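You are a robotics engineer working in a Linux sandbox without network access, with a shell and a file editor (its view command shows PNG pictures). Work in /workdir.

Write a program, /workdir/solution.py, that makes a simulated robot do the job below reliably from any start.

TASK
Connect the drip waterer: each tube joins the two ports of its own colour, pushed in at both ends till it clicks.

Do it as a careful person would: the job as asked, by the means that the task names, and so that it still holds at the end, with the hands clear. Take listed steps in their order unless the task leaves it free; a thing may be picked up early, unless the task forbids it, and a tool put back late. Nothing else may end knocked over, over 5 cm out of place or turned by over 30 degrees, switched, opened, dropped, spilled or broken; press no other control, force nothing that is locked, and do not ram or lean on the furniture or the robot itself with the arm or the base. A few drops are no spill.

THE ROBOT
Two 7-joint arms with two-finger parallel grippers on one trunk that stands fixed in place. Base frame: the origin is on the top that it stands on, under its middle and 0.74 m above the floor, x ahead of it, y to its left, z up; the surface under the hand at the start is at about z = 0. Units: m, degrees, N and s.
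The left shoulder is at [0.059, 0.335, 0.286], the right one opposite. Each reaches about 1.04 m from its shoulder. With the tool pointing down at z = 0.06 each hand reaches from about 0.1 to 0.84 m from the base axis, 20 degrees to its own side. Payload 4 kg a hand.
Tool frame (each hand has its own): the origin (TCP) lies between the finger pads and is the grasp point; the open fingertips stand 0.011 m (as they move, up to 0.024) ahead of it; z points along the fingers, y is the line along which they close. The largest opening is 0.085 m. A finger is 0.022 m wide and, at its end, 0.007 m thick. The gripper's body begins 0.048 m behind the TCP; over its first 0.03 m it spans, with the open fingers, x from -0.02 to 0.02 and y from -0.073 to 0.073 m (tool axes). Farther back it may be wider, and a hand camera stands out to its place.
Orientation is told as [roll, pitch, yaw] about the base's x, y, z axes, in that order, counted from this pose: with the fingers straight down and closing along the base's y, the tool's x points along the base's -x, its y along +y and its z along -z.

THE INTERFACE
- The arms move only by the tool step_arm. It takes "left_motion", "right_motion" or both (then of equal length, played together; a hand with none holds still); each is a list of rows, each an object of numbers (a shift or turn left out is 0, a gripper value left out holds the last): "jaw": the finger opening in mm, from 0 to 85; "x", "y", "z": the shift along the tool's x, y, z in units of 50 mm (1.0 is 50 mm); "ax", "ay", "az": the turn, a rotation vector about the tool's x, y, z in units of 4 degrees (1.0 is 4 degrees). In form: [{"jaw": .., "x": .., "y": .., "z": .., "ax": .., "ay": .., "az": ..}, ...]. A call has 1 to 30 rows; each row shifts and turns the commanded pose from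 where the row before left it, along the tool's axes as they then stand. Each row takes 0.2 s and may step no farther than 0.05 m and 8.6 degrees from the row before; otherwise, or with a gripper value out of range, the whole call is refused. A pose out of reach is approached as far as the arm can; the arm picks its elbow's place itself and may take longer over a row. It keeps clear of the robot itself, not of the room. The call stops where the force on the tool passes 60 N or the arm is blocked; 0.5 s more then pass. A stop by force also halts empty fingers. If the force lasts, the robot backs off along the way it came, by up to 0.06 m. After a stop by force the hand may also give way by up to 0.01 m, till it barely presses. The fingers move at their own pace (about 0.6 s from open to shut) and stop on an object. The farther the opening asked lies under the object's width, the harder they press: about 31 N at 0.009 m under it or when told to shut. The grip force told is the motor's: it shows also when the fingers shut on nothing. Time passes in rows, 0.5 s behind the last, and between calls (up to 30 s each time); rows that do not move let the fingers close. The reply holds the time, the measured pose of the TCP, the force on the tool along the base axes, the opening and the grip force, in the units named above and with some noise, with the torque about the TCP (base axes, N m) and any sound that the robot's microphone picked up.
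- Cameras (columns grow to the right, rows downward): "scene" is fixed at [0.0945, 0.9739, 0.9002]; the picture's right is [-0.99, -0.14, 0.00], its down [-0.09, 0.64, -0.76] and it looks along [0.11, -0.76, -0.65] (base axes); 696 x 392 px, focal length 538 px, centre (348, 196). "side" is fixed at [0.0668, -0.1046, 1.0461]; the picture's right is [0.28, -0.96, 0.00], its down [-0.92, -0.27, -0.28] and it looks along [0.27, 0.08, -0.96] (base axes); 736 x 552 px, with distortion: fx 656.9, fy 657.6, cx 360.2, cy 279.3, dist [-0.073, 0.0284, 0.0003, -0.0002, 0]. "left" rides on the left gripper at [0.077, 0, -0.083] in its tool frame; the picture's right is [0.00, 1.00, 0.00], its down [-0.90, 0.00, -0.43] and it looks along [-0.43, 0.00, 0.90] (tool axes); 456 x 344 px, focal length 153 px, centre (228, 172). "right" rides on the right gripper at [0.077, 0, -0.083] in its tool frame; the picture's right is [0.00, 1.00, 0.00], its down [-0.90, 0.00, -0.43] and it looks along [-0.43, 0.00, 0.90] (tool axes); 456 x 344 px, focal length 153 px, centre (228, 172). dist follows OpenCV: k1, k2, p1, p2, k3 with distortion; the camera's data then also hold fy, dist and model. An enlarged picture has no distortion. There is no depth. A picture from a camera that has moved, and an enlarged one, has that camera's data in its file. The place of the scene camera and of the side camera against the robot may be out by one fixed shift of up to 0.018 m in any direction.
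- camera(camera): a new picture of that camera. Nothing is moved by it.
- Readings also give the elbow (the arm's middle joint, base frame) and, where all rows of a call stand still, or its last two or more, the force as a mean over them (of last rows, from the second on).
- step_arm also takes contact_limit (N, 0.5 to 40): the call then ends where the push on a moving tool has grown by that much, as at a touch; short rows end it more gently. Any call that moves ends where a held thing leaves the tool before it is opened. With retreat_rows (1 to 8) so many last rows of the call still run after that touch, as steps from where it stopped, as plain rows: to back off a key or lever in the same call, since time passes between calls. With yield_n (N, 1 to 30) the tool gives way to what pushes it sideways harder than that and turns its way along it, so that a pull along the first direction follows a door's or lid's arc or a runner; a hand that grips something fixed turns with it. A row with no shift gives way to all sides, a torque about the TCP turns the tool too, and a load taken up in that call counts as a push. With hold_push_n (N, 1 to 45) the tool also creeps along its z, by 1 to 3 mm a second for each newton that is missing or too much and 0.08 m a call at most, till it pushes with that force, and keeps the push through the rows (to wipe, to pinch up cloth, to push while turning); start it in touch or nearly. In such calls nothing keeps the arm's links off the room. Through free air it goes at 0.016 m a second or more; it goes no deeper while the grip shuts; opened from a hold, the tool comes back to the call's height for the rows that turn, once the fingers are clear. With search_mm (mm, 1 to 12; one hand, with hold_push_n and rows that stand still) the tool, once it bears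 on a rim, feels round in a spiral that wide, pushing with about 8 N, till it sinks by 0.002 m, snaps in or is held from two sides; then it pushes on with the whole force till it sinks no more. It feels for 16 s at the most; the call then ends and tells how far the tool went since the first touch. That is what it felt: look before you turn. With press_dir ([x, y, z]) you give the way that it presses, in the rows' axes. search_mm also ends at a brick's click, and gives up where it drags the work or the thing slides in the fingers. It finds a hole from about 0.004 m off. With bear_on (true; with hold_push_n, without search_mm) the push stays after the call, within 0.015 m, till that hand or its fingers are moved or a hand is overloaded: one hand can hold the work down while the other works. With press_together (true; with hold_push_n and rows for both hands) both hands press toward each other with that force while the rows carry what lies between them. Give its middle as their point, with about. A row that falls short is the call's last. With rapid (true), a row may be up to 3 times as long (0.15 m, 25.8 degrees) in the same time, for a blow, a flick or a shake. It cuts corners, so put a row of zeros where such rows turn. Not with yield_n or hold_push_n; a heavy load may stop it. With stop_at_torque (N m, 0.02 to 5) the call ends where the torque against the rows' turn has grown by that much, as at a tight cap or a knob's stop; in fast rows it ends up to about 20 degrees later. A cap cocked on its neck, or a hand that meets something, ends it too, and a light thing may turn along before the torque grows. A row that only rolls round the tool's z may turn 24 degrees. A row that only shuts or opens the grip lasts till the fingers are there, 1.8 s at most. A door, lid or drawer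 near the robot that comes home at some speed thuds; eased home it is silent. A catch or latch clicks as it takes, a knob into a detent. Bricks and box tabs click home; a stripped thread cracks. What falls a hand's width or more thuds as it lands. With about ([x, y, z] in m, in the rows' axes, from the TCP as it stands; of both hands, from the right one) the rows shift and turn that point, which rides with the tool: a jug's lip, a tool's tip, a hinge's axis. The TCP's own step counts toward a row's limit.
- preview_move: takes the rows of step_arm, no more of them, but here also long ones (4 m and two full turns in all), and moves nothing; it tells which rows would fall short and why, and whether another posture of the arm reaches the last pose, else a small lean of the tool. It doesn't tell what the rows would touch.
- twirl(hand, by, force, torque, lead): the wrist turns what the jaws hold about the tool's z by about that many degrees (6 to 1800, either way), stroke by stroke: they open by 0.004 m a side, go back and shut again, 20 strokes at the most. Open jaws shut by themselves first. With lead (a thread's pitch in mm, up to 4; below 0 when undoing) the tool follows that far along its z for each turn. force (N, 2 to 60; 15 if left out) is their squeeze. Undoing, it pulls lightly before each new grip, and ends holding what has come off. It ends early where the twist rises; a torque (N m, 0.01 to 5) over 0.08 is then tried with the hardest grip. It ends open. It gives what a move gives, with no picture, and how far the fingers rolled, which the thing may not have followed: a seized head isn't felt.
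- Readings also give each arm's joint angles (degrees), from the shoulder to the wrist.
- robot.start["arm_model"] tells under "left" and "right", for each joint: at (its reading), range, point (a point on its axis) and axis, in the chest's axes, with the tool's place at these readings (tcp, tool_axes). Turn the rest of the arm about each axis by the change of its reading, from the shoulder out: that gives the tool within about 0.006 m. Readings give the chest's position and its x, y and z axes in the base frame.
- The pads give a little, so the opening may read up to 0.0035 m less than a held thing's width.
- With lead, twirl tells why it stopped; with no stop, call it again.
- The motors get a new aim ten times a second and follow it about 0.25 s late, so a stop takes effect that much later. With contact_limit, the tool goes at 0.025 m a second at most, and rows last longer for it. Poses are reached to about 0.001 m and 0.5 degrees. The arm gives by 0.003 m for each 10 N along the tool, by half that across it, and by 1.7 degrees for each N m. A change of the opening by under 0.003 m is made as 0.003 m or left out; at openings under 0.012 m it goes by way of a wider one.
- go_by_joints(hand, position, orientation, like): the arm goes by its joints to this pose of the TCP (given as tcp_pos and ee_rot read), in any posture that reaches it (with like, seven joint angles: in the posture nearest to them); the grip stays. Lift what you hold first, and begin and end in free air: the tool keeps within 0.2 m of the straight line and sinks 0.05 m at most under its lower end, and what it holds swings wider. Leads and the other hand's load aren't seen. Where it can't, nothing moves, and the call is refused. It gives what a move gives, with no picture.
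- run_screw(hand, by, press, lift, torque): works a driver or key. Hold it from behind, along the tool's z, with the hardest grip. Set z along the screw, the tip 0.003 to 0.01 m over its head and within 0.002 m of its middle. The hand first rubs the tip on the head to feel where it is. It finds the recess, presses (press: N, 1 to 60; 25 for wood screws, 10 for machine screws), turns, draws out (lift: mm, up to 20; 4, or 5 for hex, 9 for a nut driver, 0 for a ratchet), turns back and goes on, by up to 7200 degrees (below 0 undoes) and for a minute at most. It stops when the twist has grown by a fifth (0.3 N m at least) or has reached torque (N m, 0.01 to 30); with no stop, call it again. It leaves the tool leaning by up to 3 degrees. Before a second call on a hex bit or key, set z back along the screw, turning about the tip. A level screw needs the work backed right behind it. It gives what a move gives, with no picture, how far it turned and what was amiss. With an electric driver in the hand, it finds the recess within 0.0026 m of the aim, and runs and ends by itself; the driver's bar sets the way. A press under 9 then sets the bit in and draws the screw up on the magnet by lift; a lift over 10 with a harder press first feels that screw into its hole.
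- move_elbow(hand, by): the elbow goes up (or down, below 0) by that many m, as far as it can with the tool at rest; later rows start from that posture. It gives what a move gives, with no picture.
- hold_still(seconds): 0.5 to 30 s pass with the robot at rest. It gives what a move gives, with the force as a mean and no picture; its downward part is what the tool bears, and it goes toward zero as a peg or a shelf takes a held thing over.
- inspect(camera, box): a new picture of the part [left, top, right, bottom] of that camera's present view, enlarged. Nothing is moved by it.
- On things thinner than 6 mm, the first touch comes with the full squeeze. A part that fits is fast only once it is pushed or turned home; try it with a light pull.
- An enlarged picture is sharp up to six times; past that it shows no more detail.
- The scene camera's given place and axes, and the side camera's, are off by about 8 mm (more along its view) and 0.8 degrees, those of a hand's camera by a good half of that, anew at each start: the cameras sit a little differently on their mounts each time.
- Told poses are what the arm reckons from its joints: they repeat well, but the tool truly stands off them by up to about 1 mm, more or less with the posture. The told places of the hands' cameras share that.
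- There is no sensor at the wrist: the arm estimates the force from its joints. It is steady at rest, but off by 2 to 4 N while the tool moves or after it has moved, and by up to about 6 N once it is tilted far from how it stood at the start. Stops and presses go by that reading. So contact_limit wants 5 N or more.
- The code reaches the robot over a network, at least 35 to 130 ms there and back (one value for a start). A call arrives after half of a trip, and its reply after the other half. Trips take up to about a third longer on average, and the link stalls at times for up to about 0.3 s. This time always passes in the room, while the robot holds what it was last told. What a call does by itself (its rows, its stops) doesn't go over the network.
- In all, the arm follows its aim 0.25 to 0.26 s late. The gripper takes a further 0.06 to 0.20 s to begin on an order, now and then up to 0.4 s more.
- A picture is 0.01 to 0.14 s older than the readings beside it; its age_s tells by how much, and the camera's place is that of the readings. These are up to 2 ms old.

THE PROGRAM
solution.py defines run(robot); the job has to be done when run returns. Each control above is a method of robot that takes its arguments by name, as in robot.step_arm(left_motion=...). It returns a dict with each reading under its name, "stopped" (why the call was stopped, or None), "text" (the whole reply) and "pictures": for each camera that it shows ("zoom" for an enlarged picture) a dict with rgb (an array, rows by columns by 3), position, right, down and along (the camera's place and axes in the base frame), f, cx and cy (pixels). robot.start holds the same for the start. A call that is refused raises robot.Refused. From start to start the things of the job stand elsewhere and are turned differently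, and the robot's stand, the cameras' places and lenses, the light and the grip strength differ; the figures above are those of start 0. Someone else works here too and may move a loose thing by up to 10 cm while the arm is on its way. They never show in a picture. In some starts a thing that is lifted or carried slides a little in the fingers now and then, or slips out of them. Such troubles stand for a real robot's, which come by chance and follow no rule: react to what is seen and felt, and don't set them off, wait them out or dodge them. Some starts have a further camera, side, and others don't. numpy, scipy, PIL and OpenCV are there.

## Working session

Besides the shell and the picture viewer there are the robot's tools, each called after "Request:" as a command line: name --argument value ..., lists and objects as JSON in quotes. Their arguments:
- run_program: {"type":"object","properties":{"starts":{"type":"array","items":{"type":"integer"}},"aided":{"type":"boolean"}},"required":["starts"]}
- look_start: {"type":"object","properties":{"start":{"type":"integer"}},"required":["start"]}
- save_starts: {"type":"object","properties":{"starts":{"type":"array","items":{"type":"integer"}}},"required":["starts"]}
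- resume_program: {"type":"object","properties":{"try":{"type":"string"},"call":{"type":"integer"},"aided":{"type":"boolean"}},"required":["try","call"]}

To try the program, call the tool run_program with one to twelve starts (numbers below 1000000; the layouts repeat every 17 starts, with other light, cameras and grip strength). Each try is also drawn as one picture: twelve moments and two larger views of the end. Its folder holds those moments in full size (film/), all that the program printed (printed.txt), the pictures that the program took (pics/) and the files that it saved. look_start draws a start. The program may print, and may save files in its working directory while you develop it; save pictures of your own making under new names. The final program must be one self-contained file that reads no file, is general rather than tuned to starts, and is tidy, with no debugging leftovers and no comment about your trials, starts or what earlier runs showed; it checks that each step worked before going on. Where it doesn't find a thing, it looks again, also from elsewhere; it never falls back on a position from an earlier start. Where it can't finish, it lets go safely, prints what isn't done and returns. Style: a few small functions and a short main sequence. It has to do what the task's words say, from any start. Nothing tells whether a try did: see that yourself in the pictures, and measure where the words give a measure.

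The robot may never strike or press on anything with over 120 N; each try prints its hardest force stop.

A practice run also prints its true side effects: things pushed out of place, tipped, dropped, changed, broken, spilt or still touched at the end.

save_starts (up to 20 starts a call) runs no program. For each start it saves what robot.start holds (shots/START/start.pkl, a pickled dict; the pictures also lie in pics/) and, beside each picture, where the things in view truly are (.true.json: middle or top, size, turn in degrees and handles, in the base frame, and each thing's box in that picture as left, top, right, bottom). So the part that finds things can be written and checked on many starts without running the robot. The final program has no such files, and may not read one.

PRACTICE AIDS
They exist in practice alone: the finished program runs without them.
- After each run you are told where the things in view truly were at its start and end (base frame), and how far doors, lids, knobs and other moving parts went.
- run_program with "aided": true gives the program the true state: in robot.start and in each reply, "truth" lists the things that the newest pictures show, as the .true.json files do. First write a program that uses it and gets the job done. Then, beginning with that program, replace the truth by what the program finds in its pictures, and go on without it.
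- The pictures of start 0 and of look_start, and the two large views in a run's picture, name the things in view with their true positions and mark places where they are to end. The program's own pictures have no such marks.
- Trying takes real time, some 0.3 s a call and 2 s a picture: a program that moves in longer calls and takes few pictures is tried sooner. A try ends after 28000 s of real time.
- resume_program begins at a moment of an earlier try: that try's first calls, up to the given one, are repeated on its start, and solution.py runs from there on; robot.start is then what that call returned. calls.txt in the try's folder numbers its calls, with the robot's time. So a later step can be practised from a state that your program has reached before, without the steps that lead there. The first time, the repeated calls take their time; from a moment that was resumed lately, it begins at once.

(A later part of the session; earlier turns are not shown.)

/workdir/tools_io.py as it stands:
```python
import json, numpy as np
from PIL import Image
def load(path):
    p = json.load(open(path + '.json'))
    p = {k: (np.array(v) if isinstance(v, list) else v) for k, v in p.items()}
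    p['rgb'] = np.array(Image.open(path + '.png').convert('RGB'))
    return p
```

Request:
run_program --starts '[357,358,359,360,361,362,363,364,365,366,367,368]'

```text
start 357: the program ran to its end; ended at 723 s after 492 calls; force stops 0; side effects: none; picture: runs/064_start357/film.png
truly, at the start (base frame, m): red tube middle [0.183, 0.018, 0.003]; red coupler middle [0.209, 0.297, 0.007], turned -7.0 degrees; red coupler middle [0.157, -0.26, 0.007], turned -7.0 degrees; blue tube middle [0.265, -0.01, 0.003]; blue coupler middle [0.286, 0.239, 0.007], turned -7.0 degrees; blue coupler middle [0.244, -0.258, 0.007], turned -7.0 degrees; green tube middle [0.349, -0.223, 0.004]; green coupler middle [0.324, -0.04, 0.007], turned 6.0 degrees; green coupler middle [0.375, -0.406, 0.007], turned 6.0 degrees; yellow tube middle [0.407, -0.216, 0.004]; yellow coupler middle [0.365, -0.067, 0.007], turned 15.0 degrees; yellow coupler middle [0.449, -0.365, 0.007], turned 15.0 degrees; white tube middle [0.346, 0.234, 0.004]; white coupler middle [0.293, 0.368, 0.007], turned 20.0 degrees; white coupler middle [0.398, 0.099, 0.007], turned 20.0 degrees; silver dragon planter middle [0.558, -0.276, 0.077], turned -78.0 degrees
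truly, at the end (base frame, m): red tube middle [0.354, 0.135, 0.017]; red coupler middle [0.454, 0.343, 0.036], turned -75.0 degrees; red coupler middle [0.469, -0.055, 0.035], turned -3.0 degrees; blue tube middle [0.358, 0.112, 0.015]; blue coupler middle [0.471, 0.265, 0.036], turned -79.0 degrees; blue coupler middle [0.469, -0.015, 0.036], turned -27.0 degrees; green tube middle [0.406, -0.224, 0.026]; green coupler middle [0.469, -0.095, 0.036], turned 178.0 degrees; green coupler middle [0.492, -0.331, 0.036], turned -74.0 degrees; yellow tube middle [0.396, -0.208, 0.02]; yellow coupler middle [0.469, -0.135, 0.036], turned -155.0 degrees; yellow coupler middle [0.475, -0.253, 0.036], turned -75.0 degrees; white tube middle [0.411, 0.091, 0.024]; white coupler middle [0.496, 0.151, 0.036], turned -103.0 degrees; white coupler middle [0.469, 0.025, 0.035], turned -14.0 degrees
Every tube has clicked home at both ends.

start 358: the program ran to its end; ended at 712 s after 503 calls; force stops 0; side effects: none; picture: runs/064_start358/film.png
truly, at the start (base frame, m): red tube middle [0.222, -0.002, 0.003]; red coupler middle [0.22, 0.277, 0.007], turned -2.0 degrees; red coupler middle [0.224, -0.282, 0.007], turned -2.0 degrees; blue tube middle [0.314, 0.079, 0.005]; blue coupler middle [0.286, 0.325, 0.007], turned -9.0 degrees; blue coupler middle [0.412, -0.14, 0.008], turned 134.0 degrees; green tube middle [0.305, -0.12, 0.004]; green coupler middle [0.336, 0.062, 0.007], turned -7.0 degrees; green coupler middle [0.275, -0.302, 0.007], turned -9.0 degrees; yellow tube middle [0.359, -0.189, 0.004]; yellow coupler middle [0.369, -0.035, 0.007], turned -17.0 degrees; yellow coupler middle [0.348, -0.343, 0.007], turned -7.0 degrees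; white tube middle [0.368, 0.257, 0.004]; white coupler middle [0.357, 0.401, 0.007], turned 3.0 degrees; white coupler middle [0.378, 0.113, 0.007], turned 3.0 degrees; silver dragon planter middle [0.499, -0.298, 0.077], turned -107.0 degrees
truly, at the end (base frame, m): red tube middle [0.36, 0.139, 0.017]; red coupler middle [0.461, 0.35, 0.036], turned -79.0 degrees; red coupler middle [0.469, -0.055, 0.036], turned 4.0 degrees; blue tube middle [0.362, 0.116, 0.014]; blue coupler middle [0.477, 0.271, 0.036], turned 107.0 degrees; blue coupler middle [0.469, -0.015, 0.036], turned 16.0 degrees; green tube middle [0.362, -0.194, 0.017]; green coupler middle [0.469, -0.095, 0.036], turned 169.0 degrees; green coupler middle [0.415, -0.314, 0.036], turned -103.0 degrees; yellow tube middle [0.374, -0.178, 0.022]; yellow coupler middle [0.469, -0.135, 0.036], turned -175.0 degrees; yellow coupler middle [0.439, -0.237, 0.036], turned -96.0 degrees; white tube middle [0.395, 0.077, 0.024]; white coupler middle [0.467, 0.144, 0.036], turned -96.0 degrees; white coupler middle [0.469, 0.025, 0.036], turned 86.0 degrees
Every tube has clicked home at both ends.

start 359: the program ran to its end; ended at 860 s after 585 calls; force stops 0; side effects: none; picture: runs/064_start359/film.png
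truly, at the start (base frame, m): red tube middle [0.286, 0.124, 0.003]; red coupler middle [0.341, 0.398, 0.007], turned -13.0 degrees; red coupler middle [0.231, -0.15, 0.007], turned -13.0 degrees; blue tube middle [0.414, -0.04, 0.003]; blue coupler middle [0.418, 0.209, 0.007], turned -3.0 degrees; blue coupler middle [0.409, -0.29, 0.007], turned -3.0 degrees; green tube middle [0.443, -0.046, 0.004]; green coupler middle [0.43, 0.138, 0.007], turned 3.0 degrees; green coupler middle [0.457, -0.23, 0.007], turned 3.0 degrees; yellow tube middle [0.378, -0.216, 0.004]; yellow coupler middle [0.375, -0.061, 0.007], turned 0.0 degrees; yellow coupler middle [0.382, -0.37, 0.007], turned 0.0 degrees; white tube middle [0.383, 0.171, 0.004]; white coupler middle [0.379, 0.315, 0.007], turned 0.0 degrees; white coupler middle [0.386, 0.027, 0.007], turned 0.0 degrees; water canister middle [0.607, 0.143, 0.083], turned -97.0 degrees
truly, at the end (base frame, m): red tube middle [0.363, 0.146, 0.017]; red coupler middle [0.461, 0.355, 0.036], turned 116.0 degrees; red coupler middle [0.469, -0.055, 0.035], turned 14.0 degrees; blue tube middle [0.358, 0.121, 0.013]; blue coupler middle [0.466, 0.275, 0.036], turned -90.0 degrees; blue coupler middle [0.469, -0.015, 0.036], turned -5.0 degrees; green tube middle [0.432, -0.216, 0.02]; green coupler middle [0.469, -0.095, 0.035], turned -170.0 degrees; green coupler middle [0.549, -0.305, 0.036], turned -86.0 degrees; yellow tube middle [0.437, -0.202, 0.02]; yellow coupler middle [0.469, -0.135, 0.036], turned -27.0 degrees; yellow coupler middle [0.548, -0.225, 0.036], turned -78.0 degrees; white tube middle [0.404, 0.092, 0.028]; white coupler middle [0.482, 0.158, 0.036], turned -93.0 degrees; white coupler middle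 [0.469, 0.025, 0.036], turned 22.0 degrees
Every tube has clicked home at both ends.

start 360: the program ran to its end; ended at 785 s after 524 calls; force stops 0; side effects: none; picture: runs/064_start360/film.png
truly, at the start (base frame, m): red tube middle [0.218, 0.072, 0.003]; red coupler middle [0.229, 0.352, 0.007], turned -4.0 degrees; red coupler middle [0.207, -0.207, 0.007], turned -4.0 degrees; blue tube middle [0.287, 0.074, 0.003]; blue coupler middle [0.287, 0.324, 0.007], turned -2.0 degrees; blue coupler middle [0.287, -0.175, 0.007], turned -2.0 degrees; green tube middle [0.326, -0.155, 0.004]; green coupler middle [0.319, 0.029, 0.007], turned 8.0 degrees; green coupler middle [0.337, -0.339, 0.007], turned 3.0 degrees; yellow tube middle [0.342, -0.202, 0.006]; yellow coupler middle [0.297, -0.055, 0.008], turned 98.0 degrees; yellow coupler middle [0.381, -0.351, 0.007], turned 11.0 degrees; white tube middle [0.342, 0.243, 0.004]; white coupler middle [0.32, 0.386, 0.007], turned 8.0 degrees; white coupler middle [0.364, 0.1, 0.007], turned 7.0 degrees; silver dragon planter middle [0.547, -0.295, 0.077], turned -101.0 degrees
truly, at the end (base frame, m): red tube middle [0.394, 0.133, 0.014]; red coupler middle [0.534, 0.332, 0.035], turned -89.0 degrees; red coupler middle [0.469, -0.055, 0.036], turned 5.0 degrees; blue tube middle [0.405, 0.128, 0.015]; blue coupler middle [0.56, 0.257, 0.036], turned 107.0 degrees; blue coupler middle [0.469, -0.015, 0.036], turned -4.0 degrees; green tube middle [0.387, -0.207, 0.019]; green coupler middle [0.469, -0.095, 0.036], turned -167.0 degrees; green coupler middle [0.465, -0.32, 0.036], turned -98.0 degrees; yellow tube middle [0.395, -0.193, 0.022]; yellow coupler middle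 [0.469, -0.135, 0.035], turned -179.0 degrees; yellow coupler middle [0.48, -0.242, 0.036], turned -90.0 degrees; white tube middle [0.405, 0.077, 0.024]; white coupler middle [0.489, 0.134, 0.036], turned -102.0 degrees; white coupler middle [0.469, 0.025, 0.035], turned 1.0 degrees
Every tube has clicked home at both ends.

start 361: the program ran to its end; ended at 945 s after 636 calls; force stops 0; side effects: none; picture: runs/064_start361/film.png
truly, at the start (base frame, m): red tube middle [0.235, -0.008, 0.003]; red coupler middle [0.217, 0.271, 0.007], turned 2.0 degrees; red coupler middle [0.252, -0.287, 0.007], turned 1.0 degrees; blue tube middle [0.395, 0.083, 0.006]; blue coupler middle [0.329, 0.317, 0.008], turned 117.0 degrees; blue coupler middle [0.447, -0.156, 0.008], turned 112.0 degrees; green tube middle [0.347, -0.22, 0.004]; green coupler middle [0.305, -0.041, 0.007], turned 12.0 degrees; green coupler middle [0.391, -0.4, 0.007], turned 12.0 degrees; yellow tube middle [0.412, -0.128, 0.004]; yellow coupler middle [0.417, 0.026, 0.007], turned 1.0 degrees; yellow coupler middle [0.408, -0.282, 0.007], turned -1.0 degrees; white tube middle [0.366, 0.242, 0.004]; white coupler middle [0.384, 0.383, 0.007], turned 0.0 degrees; white coupler middle [0.335, 0.102, 0.007], turned -9.0 degrees; water canister middle [0.554, 0.139, 0.083], turned -95.0 degrees
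truly, at the end (base frame, m): red tube middle [0.337, 0.133, 0.015]; red coupler middle [0.409, 0.351, 0.036], turned -77.0 degrees; red coupler middle [0.469, -0.055, 0.036], turned -3.0 degrees; blue tube middle [0.359, 0.091, 0.02]; blue coupler middle [0.431, 0.274, 0.036], turned -79.0 degrees; blue coupler middle [0.469, -0.015, 0.036], turned -16.0 degrees; green tube middle [0.391, -0.215, 0.026]; green coupler middle [0.469, -0.095, 0.035], turned -169.0 degrees; green coupler middle [0.468, -0.333, 0.036], turned -87.0 degrees; yellow tube middle [0.396, -0.186, 0.018]; yellow coupler middle [0.469, -0.135, 0.036], turned -90.0 degrees; yellow coupler middle [0.468, -0.253, 0.036], turned 87.0 degrees; white tube middle [0.379, 0.08, 0.025]; white coupler middle [0.429, 0.151, 0.036], turned -98.0 degrees; white coupler middle [0.469, 0.025, 0.036], turned 81.0 degrees
Setback: the fingers met something on their way down
Setback: the coupler has got away from between the fingers
Setback: the coupler has got away from between the fingers
Setback: the coupler has got away from between the fingers
Every tube has clicked home at both ends.

start 362: the program ran to its end; ended at 818 s after 527 calls; force stops 0; side effects: none; picture: runs/064_start362/film.png
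truly, at the start (base frame, m): red tube middle [0.205, -0.037, 0.003]; red coupler middle [0.195, 0.243, 0.007], turned 0.0 degrees; red coupler middle [0.215, -0.316, 0.007], turned 0.0 degrees; blue tube middle [0.296, -0.095, 0.003]; blue coupler middle [0.317, 0.154, 0.007], turned -7.0 degrees; blue coupler middle [0.275, -0.344, 0.007], turned -7.0 degrees; green tube middle [0.418, -0.192, 0.004]; green coupler middle [0.428, -0.007, 0.007], turned -4.0 degrees; green coupler middle [0.41, -0.376, 0.007], turned -4.0 degrees; yellow tube middle [0.344, -0.208, 0.004]; yellow coupler middle [0.359, -0.055, 0.007], turned -7.0 degrees; yellow coupler middle [0.328, -0.362, 0.007], turned -7.0 degrees; white tube middle [0.404, 0.254, 0.004]; white coupler middle [0.372, 0.395, 0.007], turned 11.0 degrees; white coupler middle [0.434, 0.113, 0.007], turned 11.0 degrees; water canister middle [0.61, 0.143, 0.083], turned -91.0 degrees
truly, at the end (base frame, m): red tube middle [0.345, 0.143, 0.016]; red coupler middle [0.419, 0.352, 0.036], turned 102.0 degrees; red coupler middle [0.469, -0.055, 0.035], turned -11.0 degrees; blue tube middle [0.337, 0.113, 0.013]; blue coupler middle [0.414, 0.272, 0.036], turned -97.0 degrees; blue coupler middle [0.469, -0.015, 0.036], turned 85.0 degrees; green tube middle [0.377, -0.197, 0.017]; green coupler middle [0.469, -0.095, 0.036], turned -93.0 degrees; green coupler middle [0.453, -0.306, 0.036], turned -102.0 degrees; yellow tube middle [0.391, -0.184, 0.023]; yellow coupler middle [0.469, -0.135, 0.036], turned -169.0 degrees; yellow coupler middle [0.473, -0.229, 0.036], turned -99.0 degrees; white tube middle [0.404, 0.082, 0.025]; white coupler middle [0.485, 0.146, 0.036], turned -95.0 degrees; white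 coupler middle [0.469, 0.025, 0.036], turned 14.0 degrees
Every tube has clicked home at both ends.

start 363: the program ran to its end; ended at 706 s after 490 calls; force stops 0; side effects: none; picture: runs/064_start363/film.png
truly, at the start (base frame, m): red tube middle [0.193, 0.015, 0.003]; red coupler middle [0.201, 0.294, 0.007], turned -4.0 degrees; red coupler middle [0.185, -0.264, 0.007], turned -4.0 degrees; blue tube middle [0.293, 0.112, 0.003]; blue coupler middle [0.328, 0.359, 0.007], turned -10.0 degrees; blue coupler middle [0.257, -0.135, 0.007], turned -10.0 degrees; green tube middle [0.332, -0.193, 0.004]; green coupler middle [0.338, -0.008, 0.007], turned -3.0 degrees; green coupler middle [0.326, -0.377, 0.007], turned -3.0 degrees; yellow tube middle [0.437, -0.133, 0.004]; yellow coupler middle [0.422, 0.021, 0.007], turned 4.0 degrees; yellow coupler middle [0.452, -0.286, 0.007], turned 4.0 degrees; white tube middle [0.405, 0.074, 0.004]; white coupler middle [0.41, 0.218, 0.007], turned -3.0 degrees; white coupler middle [0.399, -0.07, 0.007], turned -4.0 degrees; water canister middle [0.573, 0.144, 0.083], turned -94.0 degrees
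truly, at the end (base frame, m): red tube middle [0.372, 0.146, 0.018]; red coupler middle [0.482, 0.35, 0.036], turned -83.0 degrees; red coupler middle [0.469, -0.055, 0.036], turned 13.0 degrees; blue tube middle [0.367, 0.122, 0.014]; blue coupler middle [0.487, 0.27, 0.036], turned 100.0 degrees; blue coupler middle [0.469, -0.015, 0.036], turned 14.0 degrees; green tube middle [0.389, -0.213, 0.018]; green coupler middle [0.469, -0.095, 0.035], turned -175.0 degrees; green coupler middle [0.467, -0.324, 0.035], turned -85.0 degrees; yellow tube middle [0.393, -0.204, 0.021]; yellow coupler middle [0.469, -0.135, 0.036], turned -99.0 degrees; yellow coupler middle [0.467, -0.245, 0.036], turned -85.0 degrees; white tube middle [0.387, 0.081, 0.025]; white coupler middle [0.448, 0.152, 0.036], turned 89.0 degrees; white coupler middle [0.469, 0.025, 0.036], turned 78.0 degrees
Every tube has clicked home at both ends.

start 364: the program ran to its end; ended at 913 s after 589 calls; force stops 0; side effects: none; picture: runs/064_start364/film.png
truly, at the start (base frame, m): red tube middle [0.19, 0.05, 0.003]; red coupler middle [0.142, 0.326, 0.007], turned 8.0 degrees; red coupler middle [0.238, -0.225, 0.007], turned 8.0 degrees; blue tube middle [0.366, 0.148, 0.003]; blue coupler middle [0.424, 0.391, 0.007], turned -15.0 degrees; blue coupler middle [0.308, -0.095, 0.007], turned -16.0 degrees; green tube middle [0.425, -0.081, 0.004]; green coupler middle [0.418, 0.103, 0.007], turned 1.0 degrees; green coupler middle [0.433, -0.265, 0.007], turned 1.0 degrees; yellow tube middle [0.387, -0.214, 0.004]; yellow coupler middle [0.386, -0.059, 0.007], turned -1.0 degrees; yellow coupler middle [0.388, -0.368, 0.007], turned -1.0 degrees; white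 tube middle [0.309, 0.151, 0.004]; white coupler middle [0.313, 0.296, 0.007], turned -3.0 degrees; white coupler middle [0.305, 0.007, 0.007], turned -3.0 degrees; water canister middle [0.57, 0.152, 0.083], turned -88.0 degrees
truly, at the end (base frame, m): red tube middle [0.37, 0.141, 0.017]; red coupler middle [0.48, 0.35, 0.036], turned -82.0 degrees; red coupler middle [0.469, -0.055, 0.036], turned -21.0 degrees; blue tube middle [0.371, 0.125, 0.014]; blue coupler middle [0.496, 0.272, 0.036], turned 113.0 degrees; blue coupler middle [0.469, -0.015, 0.036], turned -28.0 degrees; green tube middle [0.42, -0.203, 0.017]; green coupler middle [0.469, -0.095, 0.035], turned -110.0 degrees; green coupler middle [0.536, -0.286, 0.036], turned -90.0 degrees; yellow tube middle [0.435, -0.192, 0.021]; yellow coupler middle [0.469, -0.135, 0.036], turned -169.0 degrees; yellow coupler middle [0.545, -0.206, 0.036], turned 78.0 degrees; white tube middle [0.385, 0.075, 0.024]; white coupler middle [0.444, 0.148, 0.035], turned -95.0 degrees; white coupler middle [0.469, 0.025, 0.036], turned 8.0 degrees
Setback: the right arm found no way: it found no way there; nothing moved
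Every tube has clicked home at both ends.

start 365: the program ran to its end; ended at 866 s after 582 calls; force stops 0; side effects: none; picture: runs/064_start365/film.png
truly, at the start (base frame, m): red tube middle [0.278, 0.136, 0.003]; red coupler middle [0.225, 0.41, 0.007], turned 12.0 degrees; red coupler middle [0.296, -0.142, 0.007], turned -8.0 degrees; blue tube middle [0.262, -0.067, 0.003]; blue coupler middle [0.262, 0.182, 0.007], turned -2.0 degrees; blue coupler middle [0.262, -0.317, 0.007], turned -2.0 degrees; green tube middle [0.381, -0.145, 0.004]; green coupler middle [0.318, 0.028, 0.007], turned 21.0 degrees; green coupler middle [0.445, -0.317, 0.007], turned 22.0 degrees; yellow tube middle [0.365, -0.189, 0.006]; yellow coupler middle [0.408, -0.041, 0.008], turned 68.0 degrees; yellow coupler middle [0.348, -0.342, 0.007], turned -7.0 degrees; white tube middle [0.395, 0.09, 0.004]; white coupler middle [0.36, 0.23, 0.007], turned 9.0 degrees; white coupler middle [0.43, -0.051, 0.007], turned 7.0 degrees; silver dragon planter middle [0.575, -0.286, 0.077], turned -93.0 degrees
truly, at the end (base frame, m): red tube middle [0.368, 0.127, 0.015]; red coupler middle [0.482, 0.341, 0.036], turned -68.0 degrees; red coupler middle [0.469, -0.055, 0.036], turned -6.0 degrees; blue tube middle [0.38, 0.123, 0.015]; blue coupler middle [0.514, 0.268, 0.036], turned 121.0 degrees; blue coupler middle [0.469, -0.015, 0.036], turned 88.0 degrees; green tube middle [0.403, -0.215, 0.024]; green coupler middle [0.469, -0.095, 0.036], turned -147.0 degrees; green coupler middle [0.497, -0.322, 0.036], turned -92.0 degrees; yellow tube middle [0.409, -0.201, 0.02]; yellow coupler middle [0.469, -0.135, 0.036], turned 176.0 degrees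; yellow coupler middle [0.502, -0.242, 0.036], turned -84.0 degrees; white tube middle [0.399, 0.081, 0.024]; white coupler middle [0.475, 0.142, 0.036], turned -98.0 degrees; white coupler middle [0.469, 0.025, 0.035], turned -11.0 degrees
Every tube has clicked home at both ends.

start 366: the program ran to its end; ended at 704 s after 476 calls; force stops 0; side effects: none; picture: runs/064_start366/film.png
truly, at the start (base frame, m): red tube middle [0.226, -0.047, 0.003]; red coupler middle [0.248, 0.232, 0.007], turned -6.0 degrees; red coupler middle [0.205, -0.325, 0.007], turned -7.0 degrees; blue tube middle [0.277, 0.1, 0.003]; blue coupler middle [0.291, 0.349, 0.007], turned -5.0 degrees; blue coupler middle [0.263, -0.149, 0.007], turned -5.0 degrees; green tube middle [0.33, -0.212, 0.004]; green coupler middle [0.295, -0.03, 0.007], turned 9.0 degrees; green coupler middle [0.365, -0.393, 0.007], turned 9.0 degrees; yellow tube middle [0.454, -0.271, 0.004]; yellow coupler middle [0.433, -0.118, 0.007], turned 7.0 degrees; yellow coupler middle [0.476, -0.424, 0.007], turned 7.0 degrees; white tube middle [0.405, 0.166, 0.004]; white coupler middle [0.429, 0.309, 0.007], turned -10.0 degrees; white coupler middle [0.382, 0.024, 0.007], turned -11.0 degrees; water canister middle [0.602, 0.148, 0.083], turned -85.0 degrees
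truly, at the end (base frame, m): red tube middle [0.359, 0.124, 0.014]; red coupler middle [0.467, 0.336, 0.036], turned -71.0 degrees; red coupler middle [0.469, -0.055, 0.036], turned 6.0 degrees; blue tube middle [0.373, 0.106, 0.014]; blue coupler middle [0.498, 0.262, 0.036], turned 118.0 degrees; blue coupler middle [0.469, -0.015, 0.036], turned -4.0 degrees; green tube middle [0.389, -0.207, 0.019]; green coupler middle [0.469, -0.095, 0.036], turned -179.0 degrees; green coupler middle [0.471, -0.316, 0.036], turned -98.0 degrees; yellow tube middle [0.456, -0.271, 0.004]; yellow coupler middle [0.435, -0.118, 0.007], turned 0.0 degrees; yellow coupler middle [0.476, -0.425, 0.007], turned 2.0 degrees; white tube middle [0.399, 0.074, 0.024]; white coupler middle [0.476, 0.136, 0.036], turned -96.0 degrees; white coupler middle [0.469, 0.025, 0.036], turned -4.0 degrees
Setback: the fingers shut to 13.1 mm
Not done: the yellow tube is not plugged into the pump; the yellow tube is not plugged into the right planter.

start 367: the program ran to its end; ended at 950 s after 613 calls; force stops 0; side effects: none; picture: runs/064_start367/film.png
truly, at the start (base frame, m): red tube middle [0.254, 0.119, 0.003]; red coupler middle [0.245, 0.399, 0.007], turned 0.0 degrees; red coupler middle [0.263, -0.16, 0.007], turned 0.0 degrees; blue tube middle [0.293, 0.045, 0.003]; blue coupler middle [0.29, 0.294, 0.007], turned -1.0 degrees; blue coupler middle [0.295, -0.205, 0.007], turned -2.0 degrees; green tube middle [0.374, -0.111, 0.004]; green coupler middle [0.43, 0.065, 0.007], turned -19.0 degrees; green coupler middle [0.318, -0.287, 0.007], turned -20.0 degrees; yellow tube middle [0.386, -0.242, 0.004]; yellow coupler middle [0.364, -0.089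, 0.008], turned 97.0 degrees; yellow coupler middle [0.407, -0.395, 0.007], turned 6.0 degrees; white tube middle [0.364, 0.156, 0.004]; white coupler middle [0.348, 0.299, 0.007], turned 5.0 degrees; white coupler middle [0.378, 0.012, 0.007], turned 5.0 degrees; water canister middle [0.597, 0.129, 0.083], turned -103.0 degrees
truly, at the end (base frame, m): red tube middle [0.37, 0.149, 0.017]; red coupler middle [0.471, 0.361, 0.036], turned 108.0 degrees; red coupler middle [0.469, -0.055, 0.036], turned 0.0 degrees; blue tube middle [0.364, 0.132, 0.013]; blue coupler middle [0.476, 0.281, 0.036], turned 108.0 degrees; blue coupler middle [0.469, -0.015, 0.035], turned -6.0 degrees; green tube middle [0.412, -0.214, 0.018]; green coupler middle [0.469, -0.095, 0.036], turned -103.0 degrees; green coupler middle [0.513, -0.311, 0.036], turned -82.0 degrees; yellow tube middle [0.414, -0.201, 0.023]; yellow coupler middle [0.469, -0.135, 0.036], turned -148.0 degrees; yellow coupler middle [0.511, -0.231, 0.036], turned -79.0 degrees; white tube middle [0.401, 0.093, 0.025]; white coupler middle [0.474, 0.158, 0.036], turned -107.0 degrees; white coupler middle [0.469, 0.025, 0.036], turned -21.0 degrees
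Setback: the coupler has got away from between the fingers
Setback: the fingers met something on their way down
Setback: the fingers met something on their way down
Every tube has clicked home at both ends.

start 368: the program ran to its end; ended at 907 s after 590 calls; force stops 0; side effects: none; picture: runs/064_start368/film.png
truly, at the start (base frame, m): red tube middle [0.209, 0.078, 0.003]; red coupler middle [0.182, 0.356, 0.007], turned 4.0 degrees; red coupler middle [0.236, -0.2, 0.007], turned 3.0 degrees; blue tube middle [0.371, 0.011, 0.003]; blue coupler middle [0.327, 0.257, 0.007], turned 8.0 degrees; blue coupler middle [0.415, -0.234, 0.007], turned 8.0 degrees; green tube middle [0.43, -0.236, 0.004]; green coupler middle [0.409, -0.053, 0.007], turned 5.0 degrees; green coupler middle [0.451, -0.42, 0.007], turned 5.0 degrees; yellow tube middle [0.46, -0.077, 0.004]; yellow coupler middle [0.438, 0.076, 0.007], turned 7.0 degrees; yellow coupler middle [0.482, -0.23, 0.007], turned 7.0 degrees; white tube middle [0.364, 0.243, 0.004]; white coupler middle [0.353, 0.387, 0.007], turned 3.0 degrees; white coupler middle [0.374, 0.099, 0.007], turned 3.0 degrees; water canister middle [0.624, 0.156, 0.083], turned -87.0 degrees
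truly, at the end (base frame, m): red tube middle [0.368, 0.147, 0.017]; red coupler middle [0.469, 0.353, 0.036], turned 98.0 degrees; red coupler middle [0.469, -0.055, 0.035], turned 13.0 degrees; blue tube middle [0.36, 0.13, 0.013]; blue coupler middle [0.469, 0.273, 0.036], turned -95.0 degrees; blue coupler middle [0.469, -0.015, 0.036], turned 29.0 degrees; green tube middle [0.405, -0.21, 0.017]; green coupler middle [0.469, -0.095, 0.036], turned 179.0 degrees; green coupler middle [0.502, -0.312, 0.036], turned -90.0 degrees; yellow tube middle [0.412, -0.195, 0.022]; yellow coupler middle [0.469, -0.135, 0.036], turned -29.0 degrees; yellow coupler middle [0.511, -0.233, 0.036], turned 82.0 degrees; white tube middle [0.411, 0.084, 0.025]; white coupler middle [0.498, 0.149, 0.036], turned -152.0 degrees; white coupler middle [0.469, 0.025, 0.036], turned 29.0 degrees
Every tube has clicked home at both ends.
```

View /workdir/runs/064_start366/film.png

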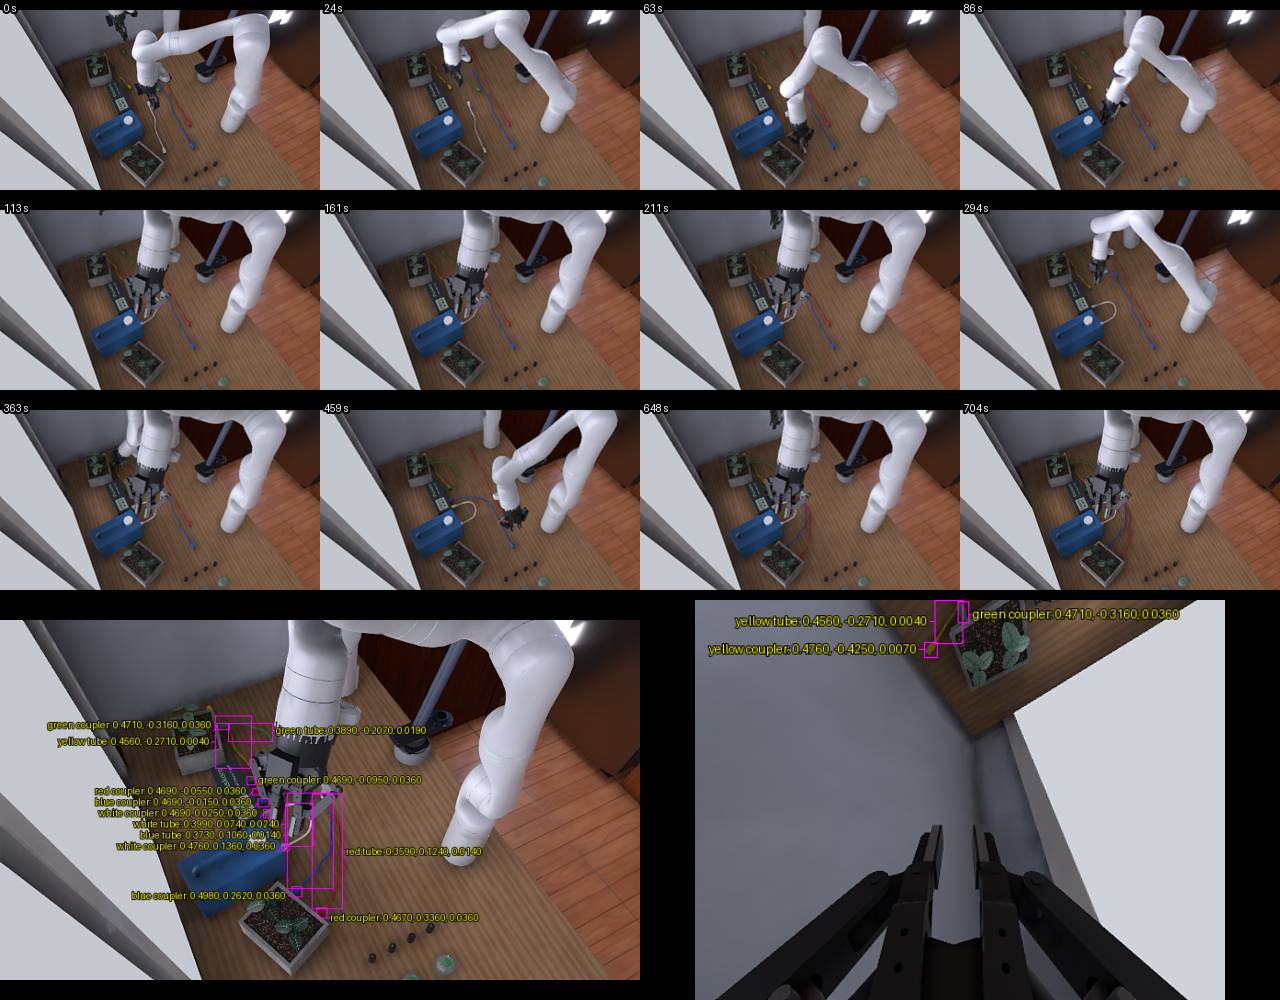

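```bash
cd /workdir; cp solution.py tmp/final_064.py; cat tools_run.py; ls runs/064_start366 runs/064_start366/pics | head -30; head -c 1500 runs/064_start366/calls.txt
```

```text
import sys,re,glob,json
exec(open('/workdir/solution.py').read())
from tools_io import load
def tiles(run):
    F=[f[:-5] for f in sorted(glob.glob(run+'/pics/*_zoom.json'),key=lambda f:int(f.split('/')[-1].split('_')[0]))]
    J=[json.load(open(f+'.json')) for f in F]
    K=[f for f,j in zip(F,J) if j['position'][2]>0.4]
    return [K[i:i+6] for i in range(0,len(K),6)]
def mounts(run):
    return [np.array(m.split()[:6],float) for m in re.findall(r'mount \[(.*?)\]',open(run+'/printed.txt').read())]
def gains(run,hand):
    f=glob.glob(run+'/pics/000_%s.png'%['left','right'][hand])
    return white_balance(load(f[0][:-4])['rgb']) if f else np.ones(3,np.float32)
def pano(run,k,hand=0):
    whole, f, centre = np.zeros((688, 1368, 3), np.uint8), 459.0, np.array([684.0, 516.0])
    for n in tiles(run)[k]:
        tile=load(n); scale=f/tile['f']; shift = centre - 0.5 - scale * (np.array([tile["cx"], tile["cy"]]) - 0.5)
        cv2.warpAffine(tile["rgb"], np.c_[np.eye(2) * scale, shift], whole.shape[1::-1], whole, borderMode=cv2.BORDER_TRANSPARENT)
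    M=mounts(run)
    whole=whole.astype(np.float32)*gains(run,hand)
    return View({**tile, "rgb": whole, "f": f, "cx": centre[0], "cy": centre[1]}, M[min(hand,len(M)-1)] if M else np.zeros(6))
def top(view,res=0.0015,z=0.005):
    g=lattice(np.arange(0.68,0.08,-res),np.arange(0.48,-0.48,-res),[z]); n=len(np.arange(0.68,0.08,-res))
    return view.sample(view.rgb,g).reshape(n,-1,3).clip(0,255).astype(np.uint8)
if __name__=='__main__':
    run=sys.argv[1]; T=tiles(run); ks=[int(k) for k in sys.argv[3:]] or range(len(T)); cols=int(sys.argv[2]); L=[]
    for k in ks:
        im=top(pano(run,k),0.96*cols/1280).copy(); im=(255*(im/255)**0.75).astype(np.uint8); cv2.putText(im,f"{k%len(T)}:{T[k][0].split('/')[-1][:-5]}",(3,16),0,0.5,(255,255,0),1); L.append(im)
    while len(L)%cols: L.append(L[0]*0)
    cv2.imwrite('/workdir/tmp/a.png',np.vstack([np.hstack(L[i:i+cols]) for i in range(0,len(L),cols)])[...,::-1])
runs/064_start366:
calls.txt
film
film.png
pics
printed.txt
solution.py

runs/064_start366/pics:
000_left.json
000_left.png
000_right.json
000_right.png
000_scene.json
000_scene.png
000_side.json
000_side.png
007_zoom.json
007_zoom.png
008_zoom.json
008_zoom.png
009_zoom.json
009_zoom.png
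010_zoom.json
010_zoom.png
011_zoom.json
011_zoom.png
012_zoom.json
012_zoom.png
016_zoom.json
1 1.8 s go_by_joints
2 4.0 s go_by_joints
3 6.3 s go_by_joints
4 8.2 s go_by_joints
5 9.3 s hold_still
6 9.4 s inspect
7 9.5 s inspect
8 9.5 s inspect
9 9.6 s inspect
10 9.6 s inspect
11 9.7 s inspect
12 12.2 s go_by_joints
13 14.0 s step_arm
14 14.0 s inspect
15 15.6 s step_arm
16 17.0 s go_by_joints
17 18.3 s hold_still
18 18.4 s inspect
19 20.4 s go_by_joints
20 21.8 s hold_still
21 21.8 s inspect
22 24.0 s go_by_joints
23 25.4 s hold_still
24 25.4 s inspect
25 28.8 s go_by_joints
26 30.1 s hold_still
27 30.2 s inspect
28 33.2 s go_by_joints
29 34.5 s hold_still
30 34.6 s inspect
31 37.0 s go_by_joints
32 38.9 s go_by_joints
33 42.2 s go_by_joints
34 43.4 s hold_still
35 43.4 s inspect
36 43.5 s inspect
37 43.6 s inspect
38 43.6 s inspect
39 43.7 s inspect
40 43.7 s inspect
41 51.2 s go_by_joints
42 53.5 s go_by_joints
43 55.0 s step_arm
44 56.6 s go_by_joints
45 57.8 s hold_still
46 57.8 s inspect
47 59.4 s step_arm
48 62.6 s step_arm
49 63.6 s hold_still
50 65.3 s step_arm
51 66.4 s hold_still
52 67.5 s step_arm
53 67.6 s inspect
54 72.5 s step_arm
55 74.2 s go_by_joints
56 76.0 s go_by_joints
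57 78.9 s step_arm
58 80.0 s hold_still
59 80.3 s inspect
60 81.1 s inspect
61 81.8 s step_arm
62 82.9 s hold_still
63 83.6 s step_arm
64 85.8 s step_arm
65 88.1 s step_arm
66 88.9 s step_arm
67 89.6 s step_arm
68 91.2 s step_arm
69 92.2 s step_arm
70 93.3 s step_arm
71 95.5 s go_by_joints
72 97.5 s go_by_joints
73 99.2 s go_by_joints
74 100.3 s hold_still
75 100.4 s inspect
76 100
```

```bash
cd /workdir; python tools_run.py runs/064_start366 2 0 1 3 4 5 6; cat t_plan.py | head -60; cat t_state.py | head -40
```

```text
import pickle, time, sys, glob
exec(open('solution.py').read())
def data(s): return pickle.load(open((glob.glob(f'runs/008_start{s}/data.pkl')+glob.glob(f'runs/007_start{s}/data.pkl'))[0],'rb'))
res=pickle.load(open('tmp/sur.pkl','rb'))
class Rb: pass
if __name__=='__main__': log=lambda *a:0
def job(s):
    rb=Rb(); rb.start=pickle.load(open(f'shots/{s}/start.pkl','rb'))
    J=Job(rb).table; J.view=View(data(s)['left','pano'],res[s][0])
    for st,p in zip(J.stations,res[s][1]): st.pose=st.home=p; J.view.blank(st)
    J.ends=[End(*e) for e in res[s][2]]
    return J
if __name__=='__main__':
  for s in map(int,sys.argv[1:]):
    J=job(s); t0=time.time(); out=[]
    for st in J.stations[2:]:
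        if J.plan_nudge(st): out.append(f'NUDGE {st.pose} {J.goal}'); st.pose=J.goal
    for e,st in [t for c in sorted(HUES,key=J.urgency) for t in J.tasks(c,J.arms[0])]:
        a=J.hands_for(st,e.colour)[0]; p=J.plan_pick(a,e,J.push_costs(a,st,e.colour))
        free=J.is_free(e.centre,e.yaw,e.colour,COUPLER_JAW)
        if p.lean and free: out.append(f"{e.colour[0]}{a.name[0].upper()} {p.lean[1]}/{p.lean[2]}/{J.plan_push(a,st,e.colour,p.lean[1]).lean[2]} {p.cost:.1f}")
        else:
            why='crowd' if not free else 'PORT' if not any(J.plan_push(a,st,e.colour,t).lean for t in (10,16,22,28)) else 'reach'
            w=J.plan_shift(e,st)
            out.append(f"{e.colour[0]}{a.name[0].upper()} {why} "+(f"[{w[0].arm.name[0]} {np.round(w[0].lean)} d={np.linalg.norm(w[0].point-e.centre):.2f} f={w[0].floor:.3f}]" if w else "NOWAY"))
    print(s,' | '.join(out),round(time.time()-t0,1))
# replay the planner on a survey of a run: t_state.py run k hand joined(e.g. pg,rg,lb)
from tools_run import *
import pickle
class Rb: pass
def state(run,k,hand,joined):
    rb=Rb(); rb.start=pickle.load(open('shots/0/start.pkl','rb'))
    job=Job(rb); T=job.table; t=open(run+'/printed.txt').read()
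    T.pump.pose=np.array(re.findall(r'mount \[(.*?)\]',t)[0].split()[6:9],float)
    for st in T.stations[1:]: st.pose=st.home=np.array(re.findall(st.name+r' at \[(.*?)\]',t)[-1].split(),float)
    for j in joined.split(','):
        if j: T.stations['pclr'.index(j[0])].joined.add(next(c for c in HUES if c[0]==j[1]))
    T.view=v=pano(run,k,hand)
    for st in T.stations: v.blank(st)
    job.keep_ends([f for c in HUES if T.open_ports([c]) for f in spot_couplers(v,c)],0.55)
    return T
if __name__=='__main__':
    T=state('runs/'+sys.argv[1],int(sys.argv[2]),int(sys.argv[3]),sys.argv[4])
    for c in sorted(HUES,key=T.urgency):
        for e,st in T.tasks(c,T.arms[0]):
            print(c,e.centre[:2],round(e.yaw),st.name,'free',T.is_free(e.centre,e.yaw,c,22),'cross',[p[:2].round(3) for p,_ in T.crossings(e)],'snag',T.snag(e,st))
            if c[0] in sys.argv[5]:
                w=T.plan_shift(e,st); print('     ->',w and (w[0].arm.name,w[0].point,np.round(w[0].lean),w[0].jaw,w[1][1]))
```

View /workdir/tmp/a.png

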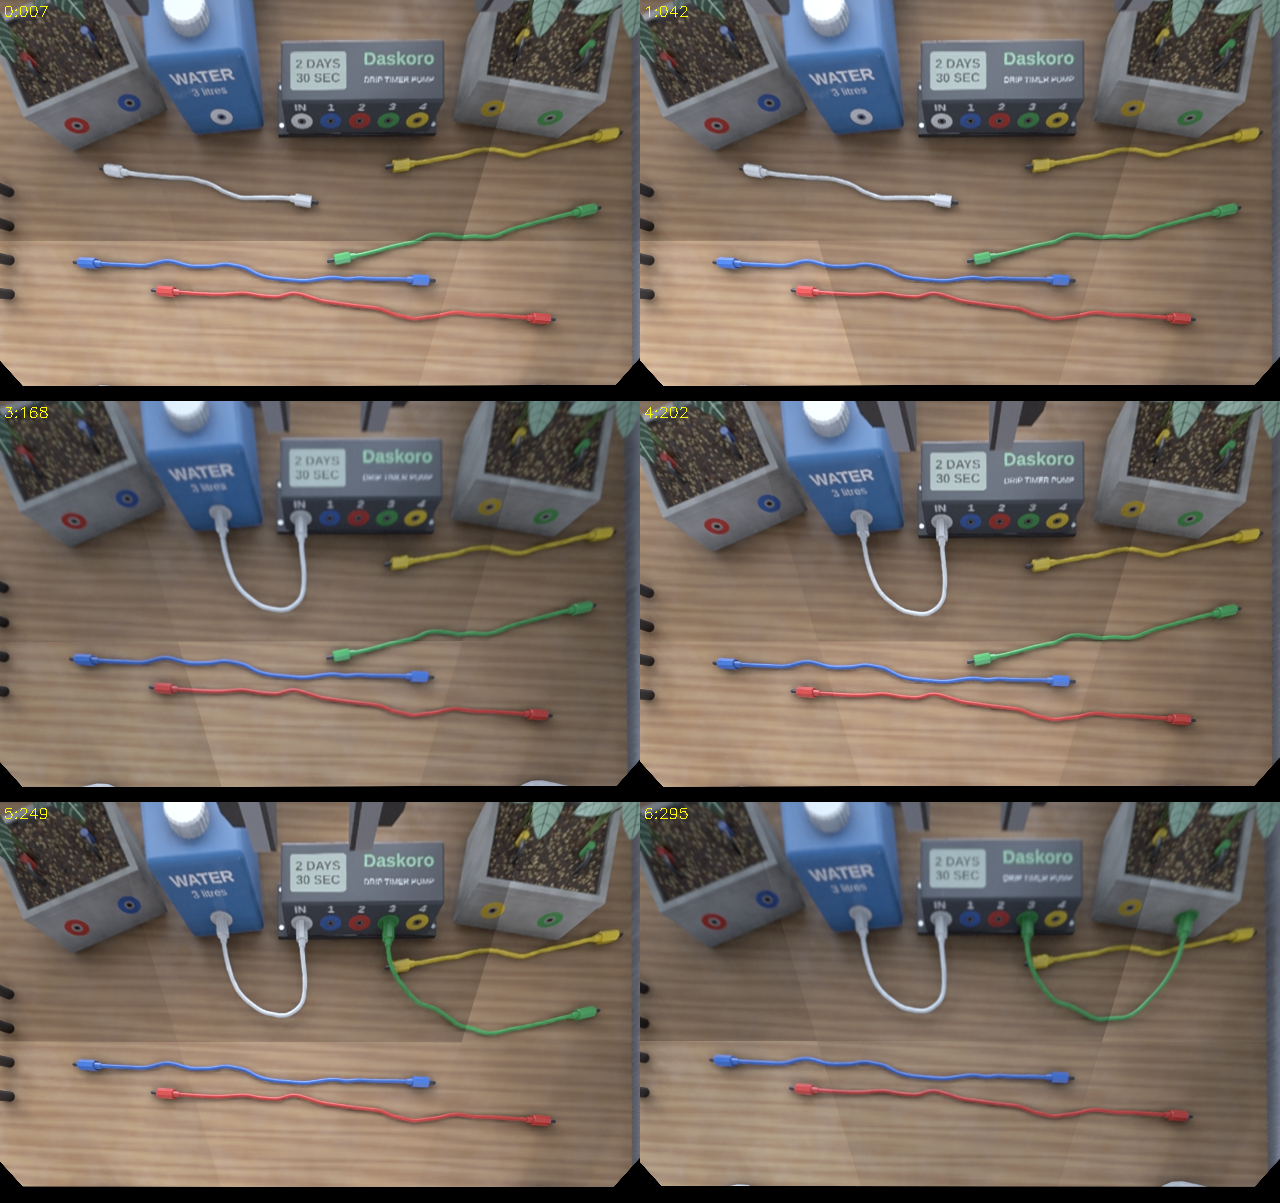

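```bash
cd /workdir; sh build.sh; tail -3 solution.py; cat build.sh; grep -n "366\|^.. " /dev/null; ls runs | grep -E "start(9|26|43|60|77|94|111|128|145|162|179|196|213|230|247|264|281|298|315|332|349)$"
```

```text
    missing = [f"the {colour} tube is not plugged into the {station.name}" for station, colour in job.table.open_ports()]
    missing += [f"the {colour} tube may be loose in the {station.name}" for station, colour in job.table.doubtful]
    print(f"Not done: {'; '.join(missing)}." if missing else "Every tube has clicked home at both ends.")
cat p1.py dbg.py p2.py p3.py > solution.py
008_start9
015_start43
021_start94
031_start111
040_start145
048_start162
052_start162
053_start179
054_start196
062_start247
```

Request:
run_program --starts '[366]'

```text
start 366: the program ran to its end; ended at 730 s after 507 calls; force stops 0; side effects: none; picture: runs/065_start366/film.png
truly, at the start (base frame, m): red tube middle [0.226, -0.047, 0.003]; red coupler middle [0.248, 0.232, 0.007], turned -6.0 degrees; red coupler middle [0.205, -0.325, 0.007], turned -7.0 degrees; blue tube middle [0.277, 0.1, 0.003]; blue coupler middle [0.291, 0.349, 0.007], turned -5.0 degrees; blue coupler middle [0.263, -0.149, 0.007], turned -5.0 degrees; green tube middle [0.33, -0.212, 0.004]; green coupler middle [0.295, -0.03, 0.007], turned 9.0 degrees; green coupler middle [0.365, -0.393, 0.007], turned 9.0 degrees; yellow tube middle [0.454, -0.271, 0.004]; yellow coupler middle [0.433, -0.118, 0.007], turned 7.0 degrees; yellow coupler middle [0.476, -0.424, 0.007], turned 7.0 degrees; white tube middle [0.405, 0.166, 0.004]; white coupler middle [0.429, 0.309, 0.007], turned -10.0 degrees; white coupler middle [0.382, 0.024, 0.007], turned -11.0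 degrees; water canister middle [0.602, 0.148, 0.083], turned -85.0 degrees
truly, at the end (base frame, m): red tube middle [0.359, 0.123, 0.014]; red coupler middle [0.467, 0.336, 0.036], turned -70.0 degrees; red coupler middle [0.469, -0.055, 0.036], turned 9.0 degrees; blue tube middle [0.373, 0.107, 0.014]; blue coupler middle [0.498, 0.262, 0.036], turned 116.0 degrees; blue coupler middle [0.469, -0.015, 0.036], turned 4.0 degrees; green tube middle [0.389, -0.206, 0.019]; green coupler middle [0.469, -0.095, 0.036], turned -44.0 degrees; green coupler middle [0.471, -0.316, 0.036], turned -95.0 degrees; yellow tube middle [0.398, -0.193, 0.023]; yellow coupler middle [0.469, -0.135, 0.036], turned -175.0 degrees; yellow coupler middle [0.485, -0.238, 0.036], turned -87.0 degrees; white tube middle [0.399, 0.073, 0.024]; white coupler middle [0.476, 0.136, 0.036], turned -93.0 degrees; white coupler middle [0.469, 0.025, 0.036], turned 15.0 degrees
                                                                                                                                                                                                                                                                                                                                                                                                                                                                                                                                                                                                                                                                                                                                                                                                                                                                                                                                                                                                                                                                                                                                                                                                                                                                                                                                                                                                                                                                                   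                                                                                                                                                                                                                                                                                                                                                                                                                                                                                                                                                                                                                                                                                                                                                                                                                                                                                                                                                                                                                                                                      
Every tube has clicked home at both ends.
```

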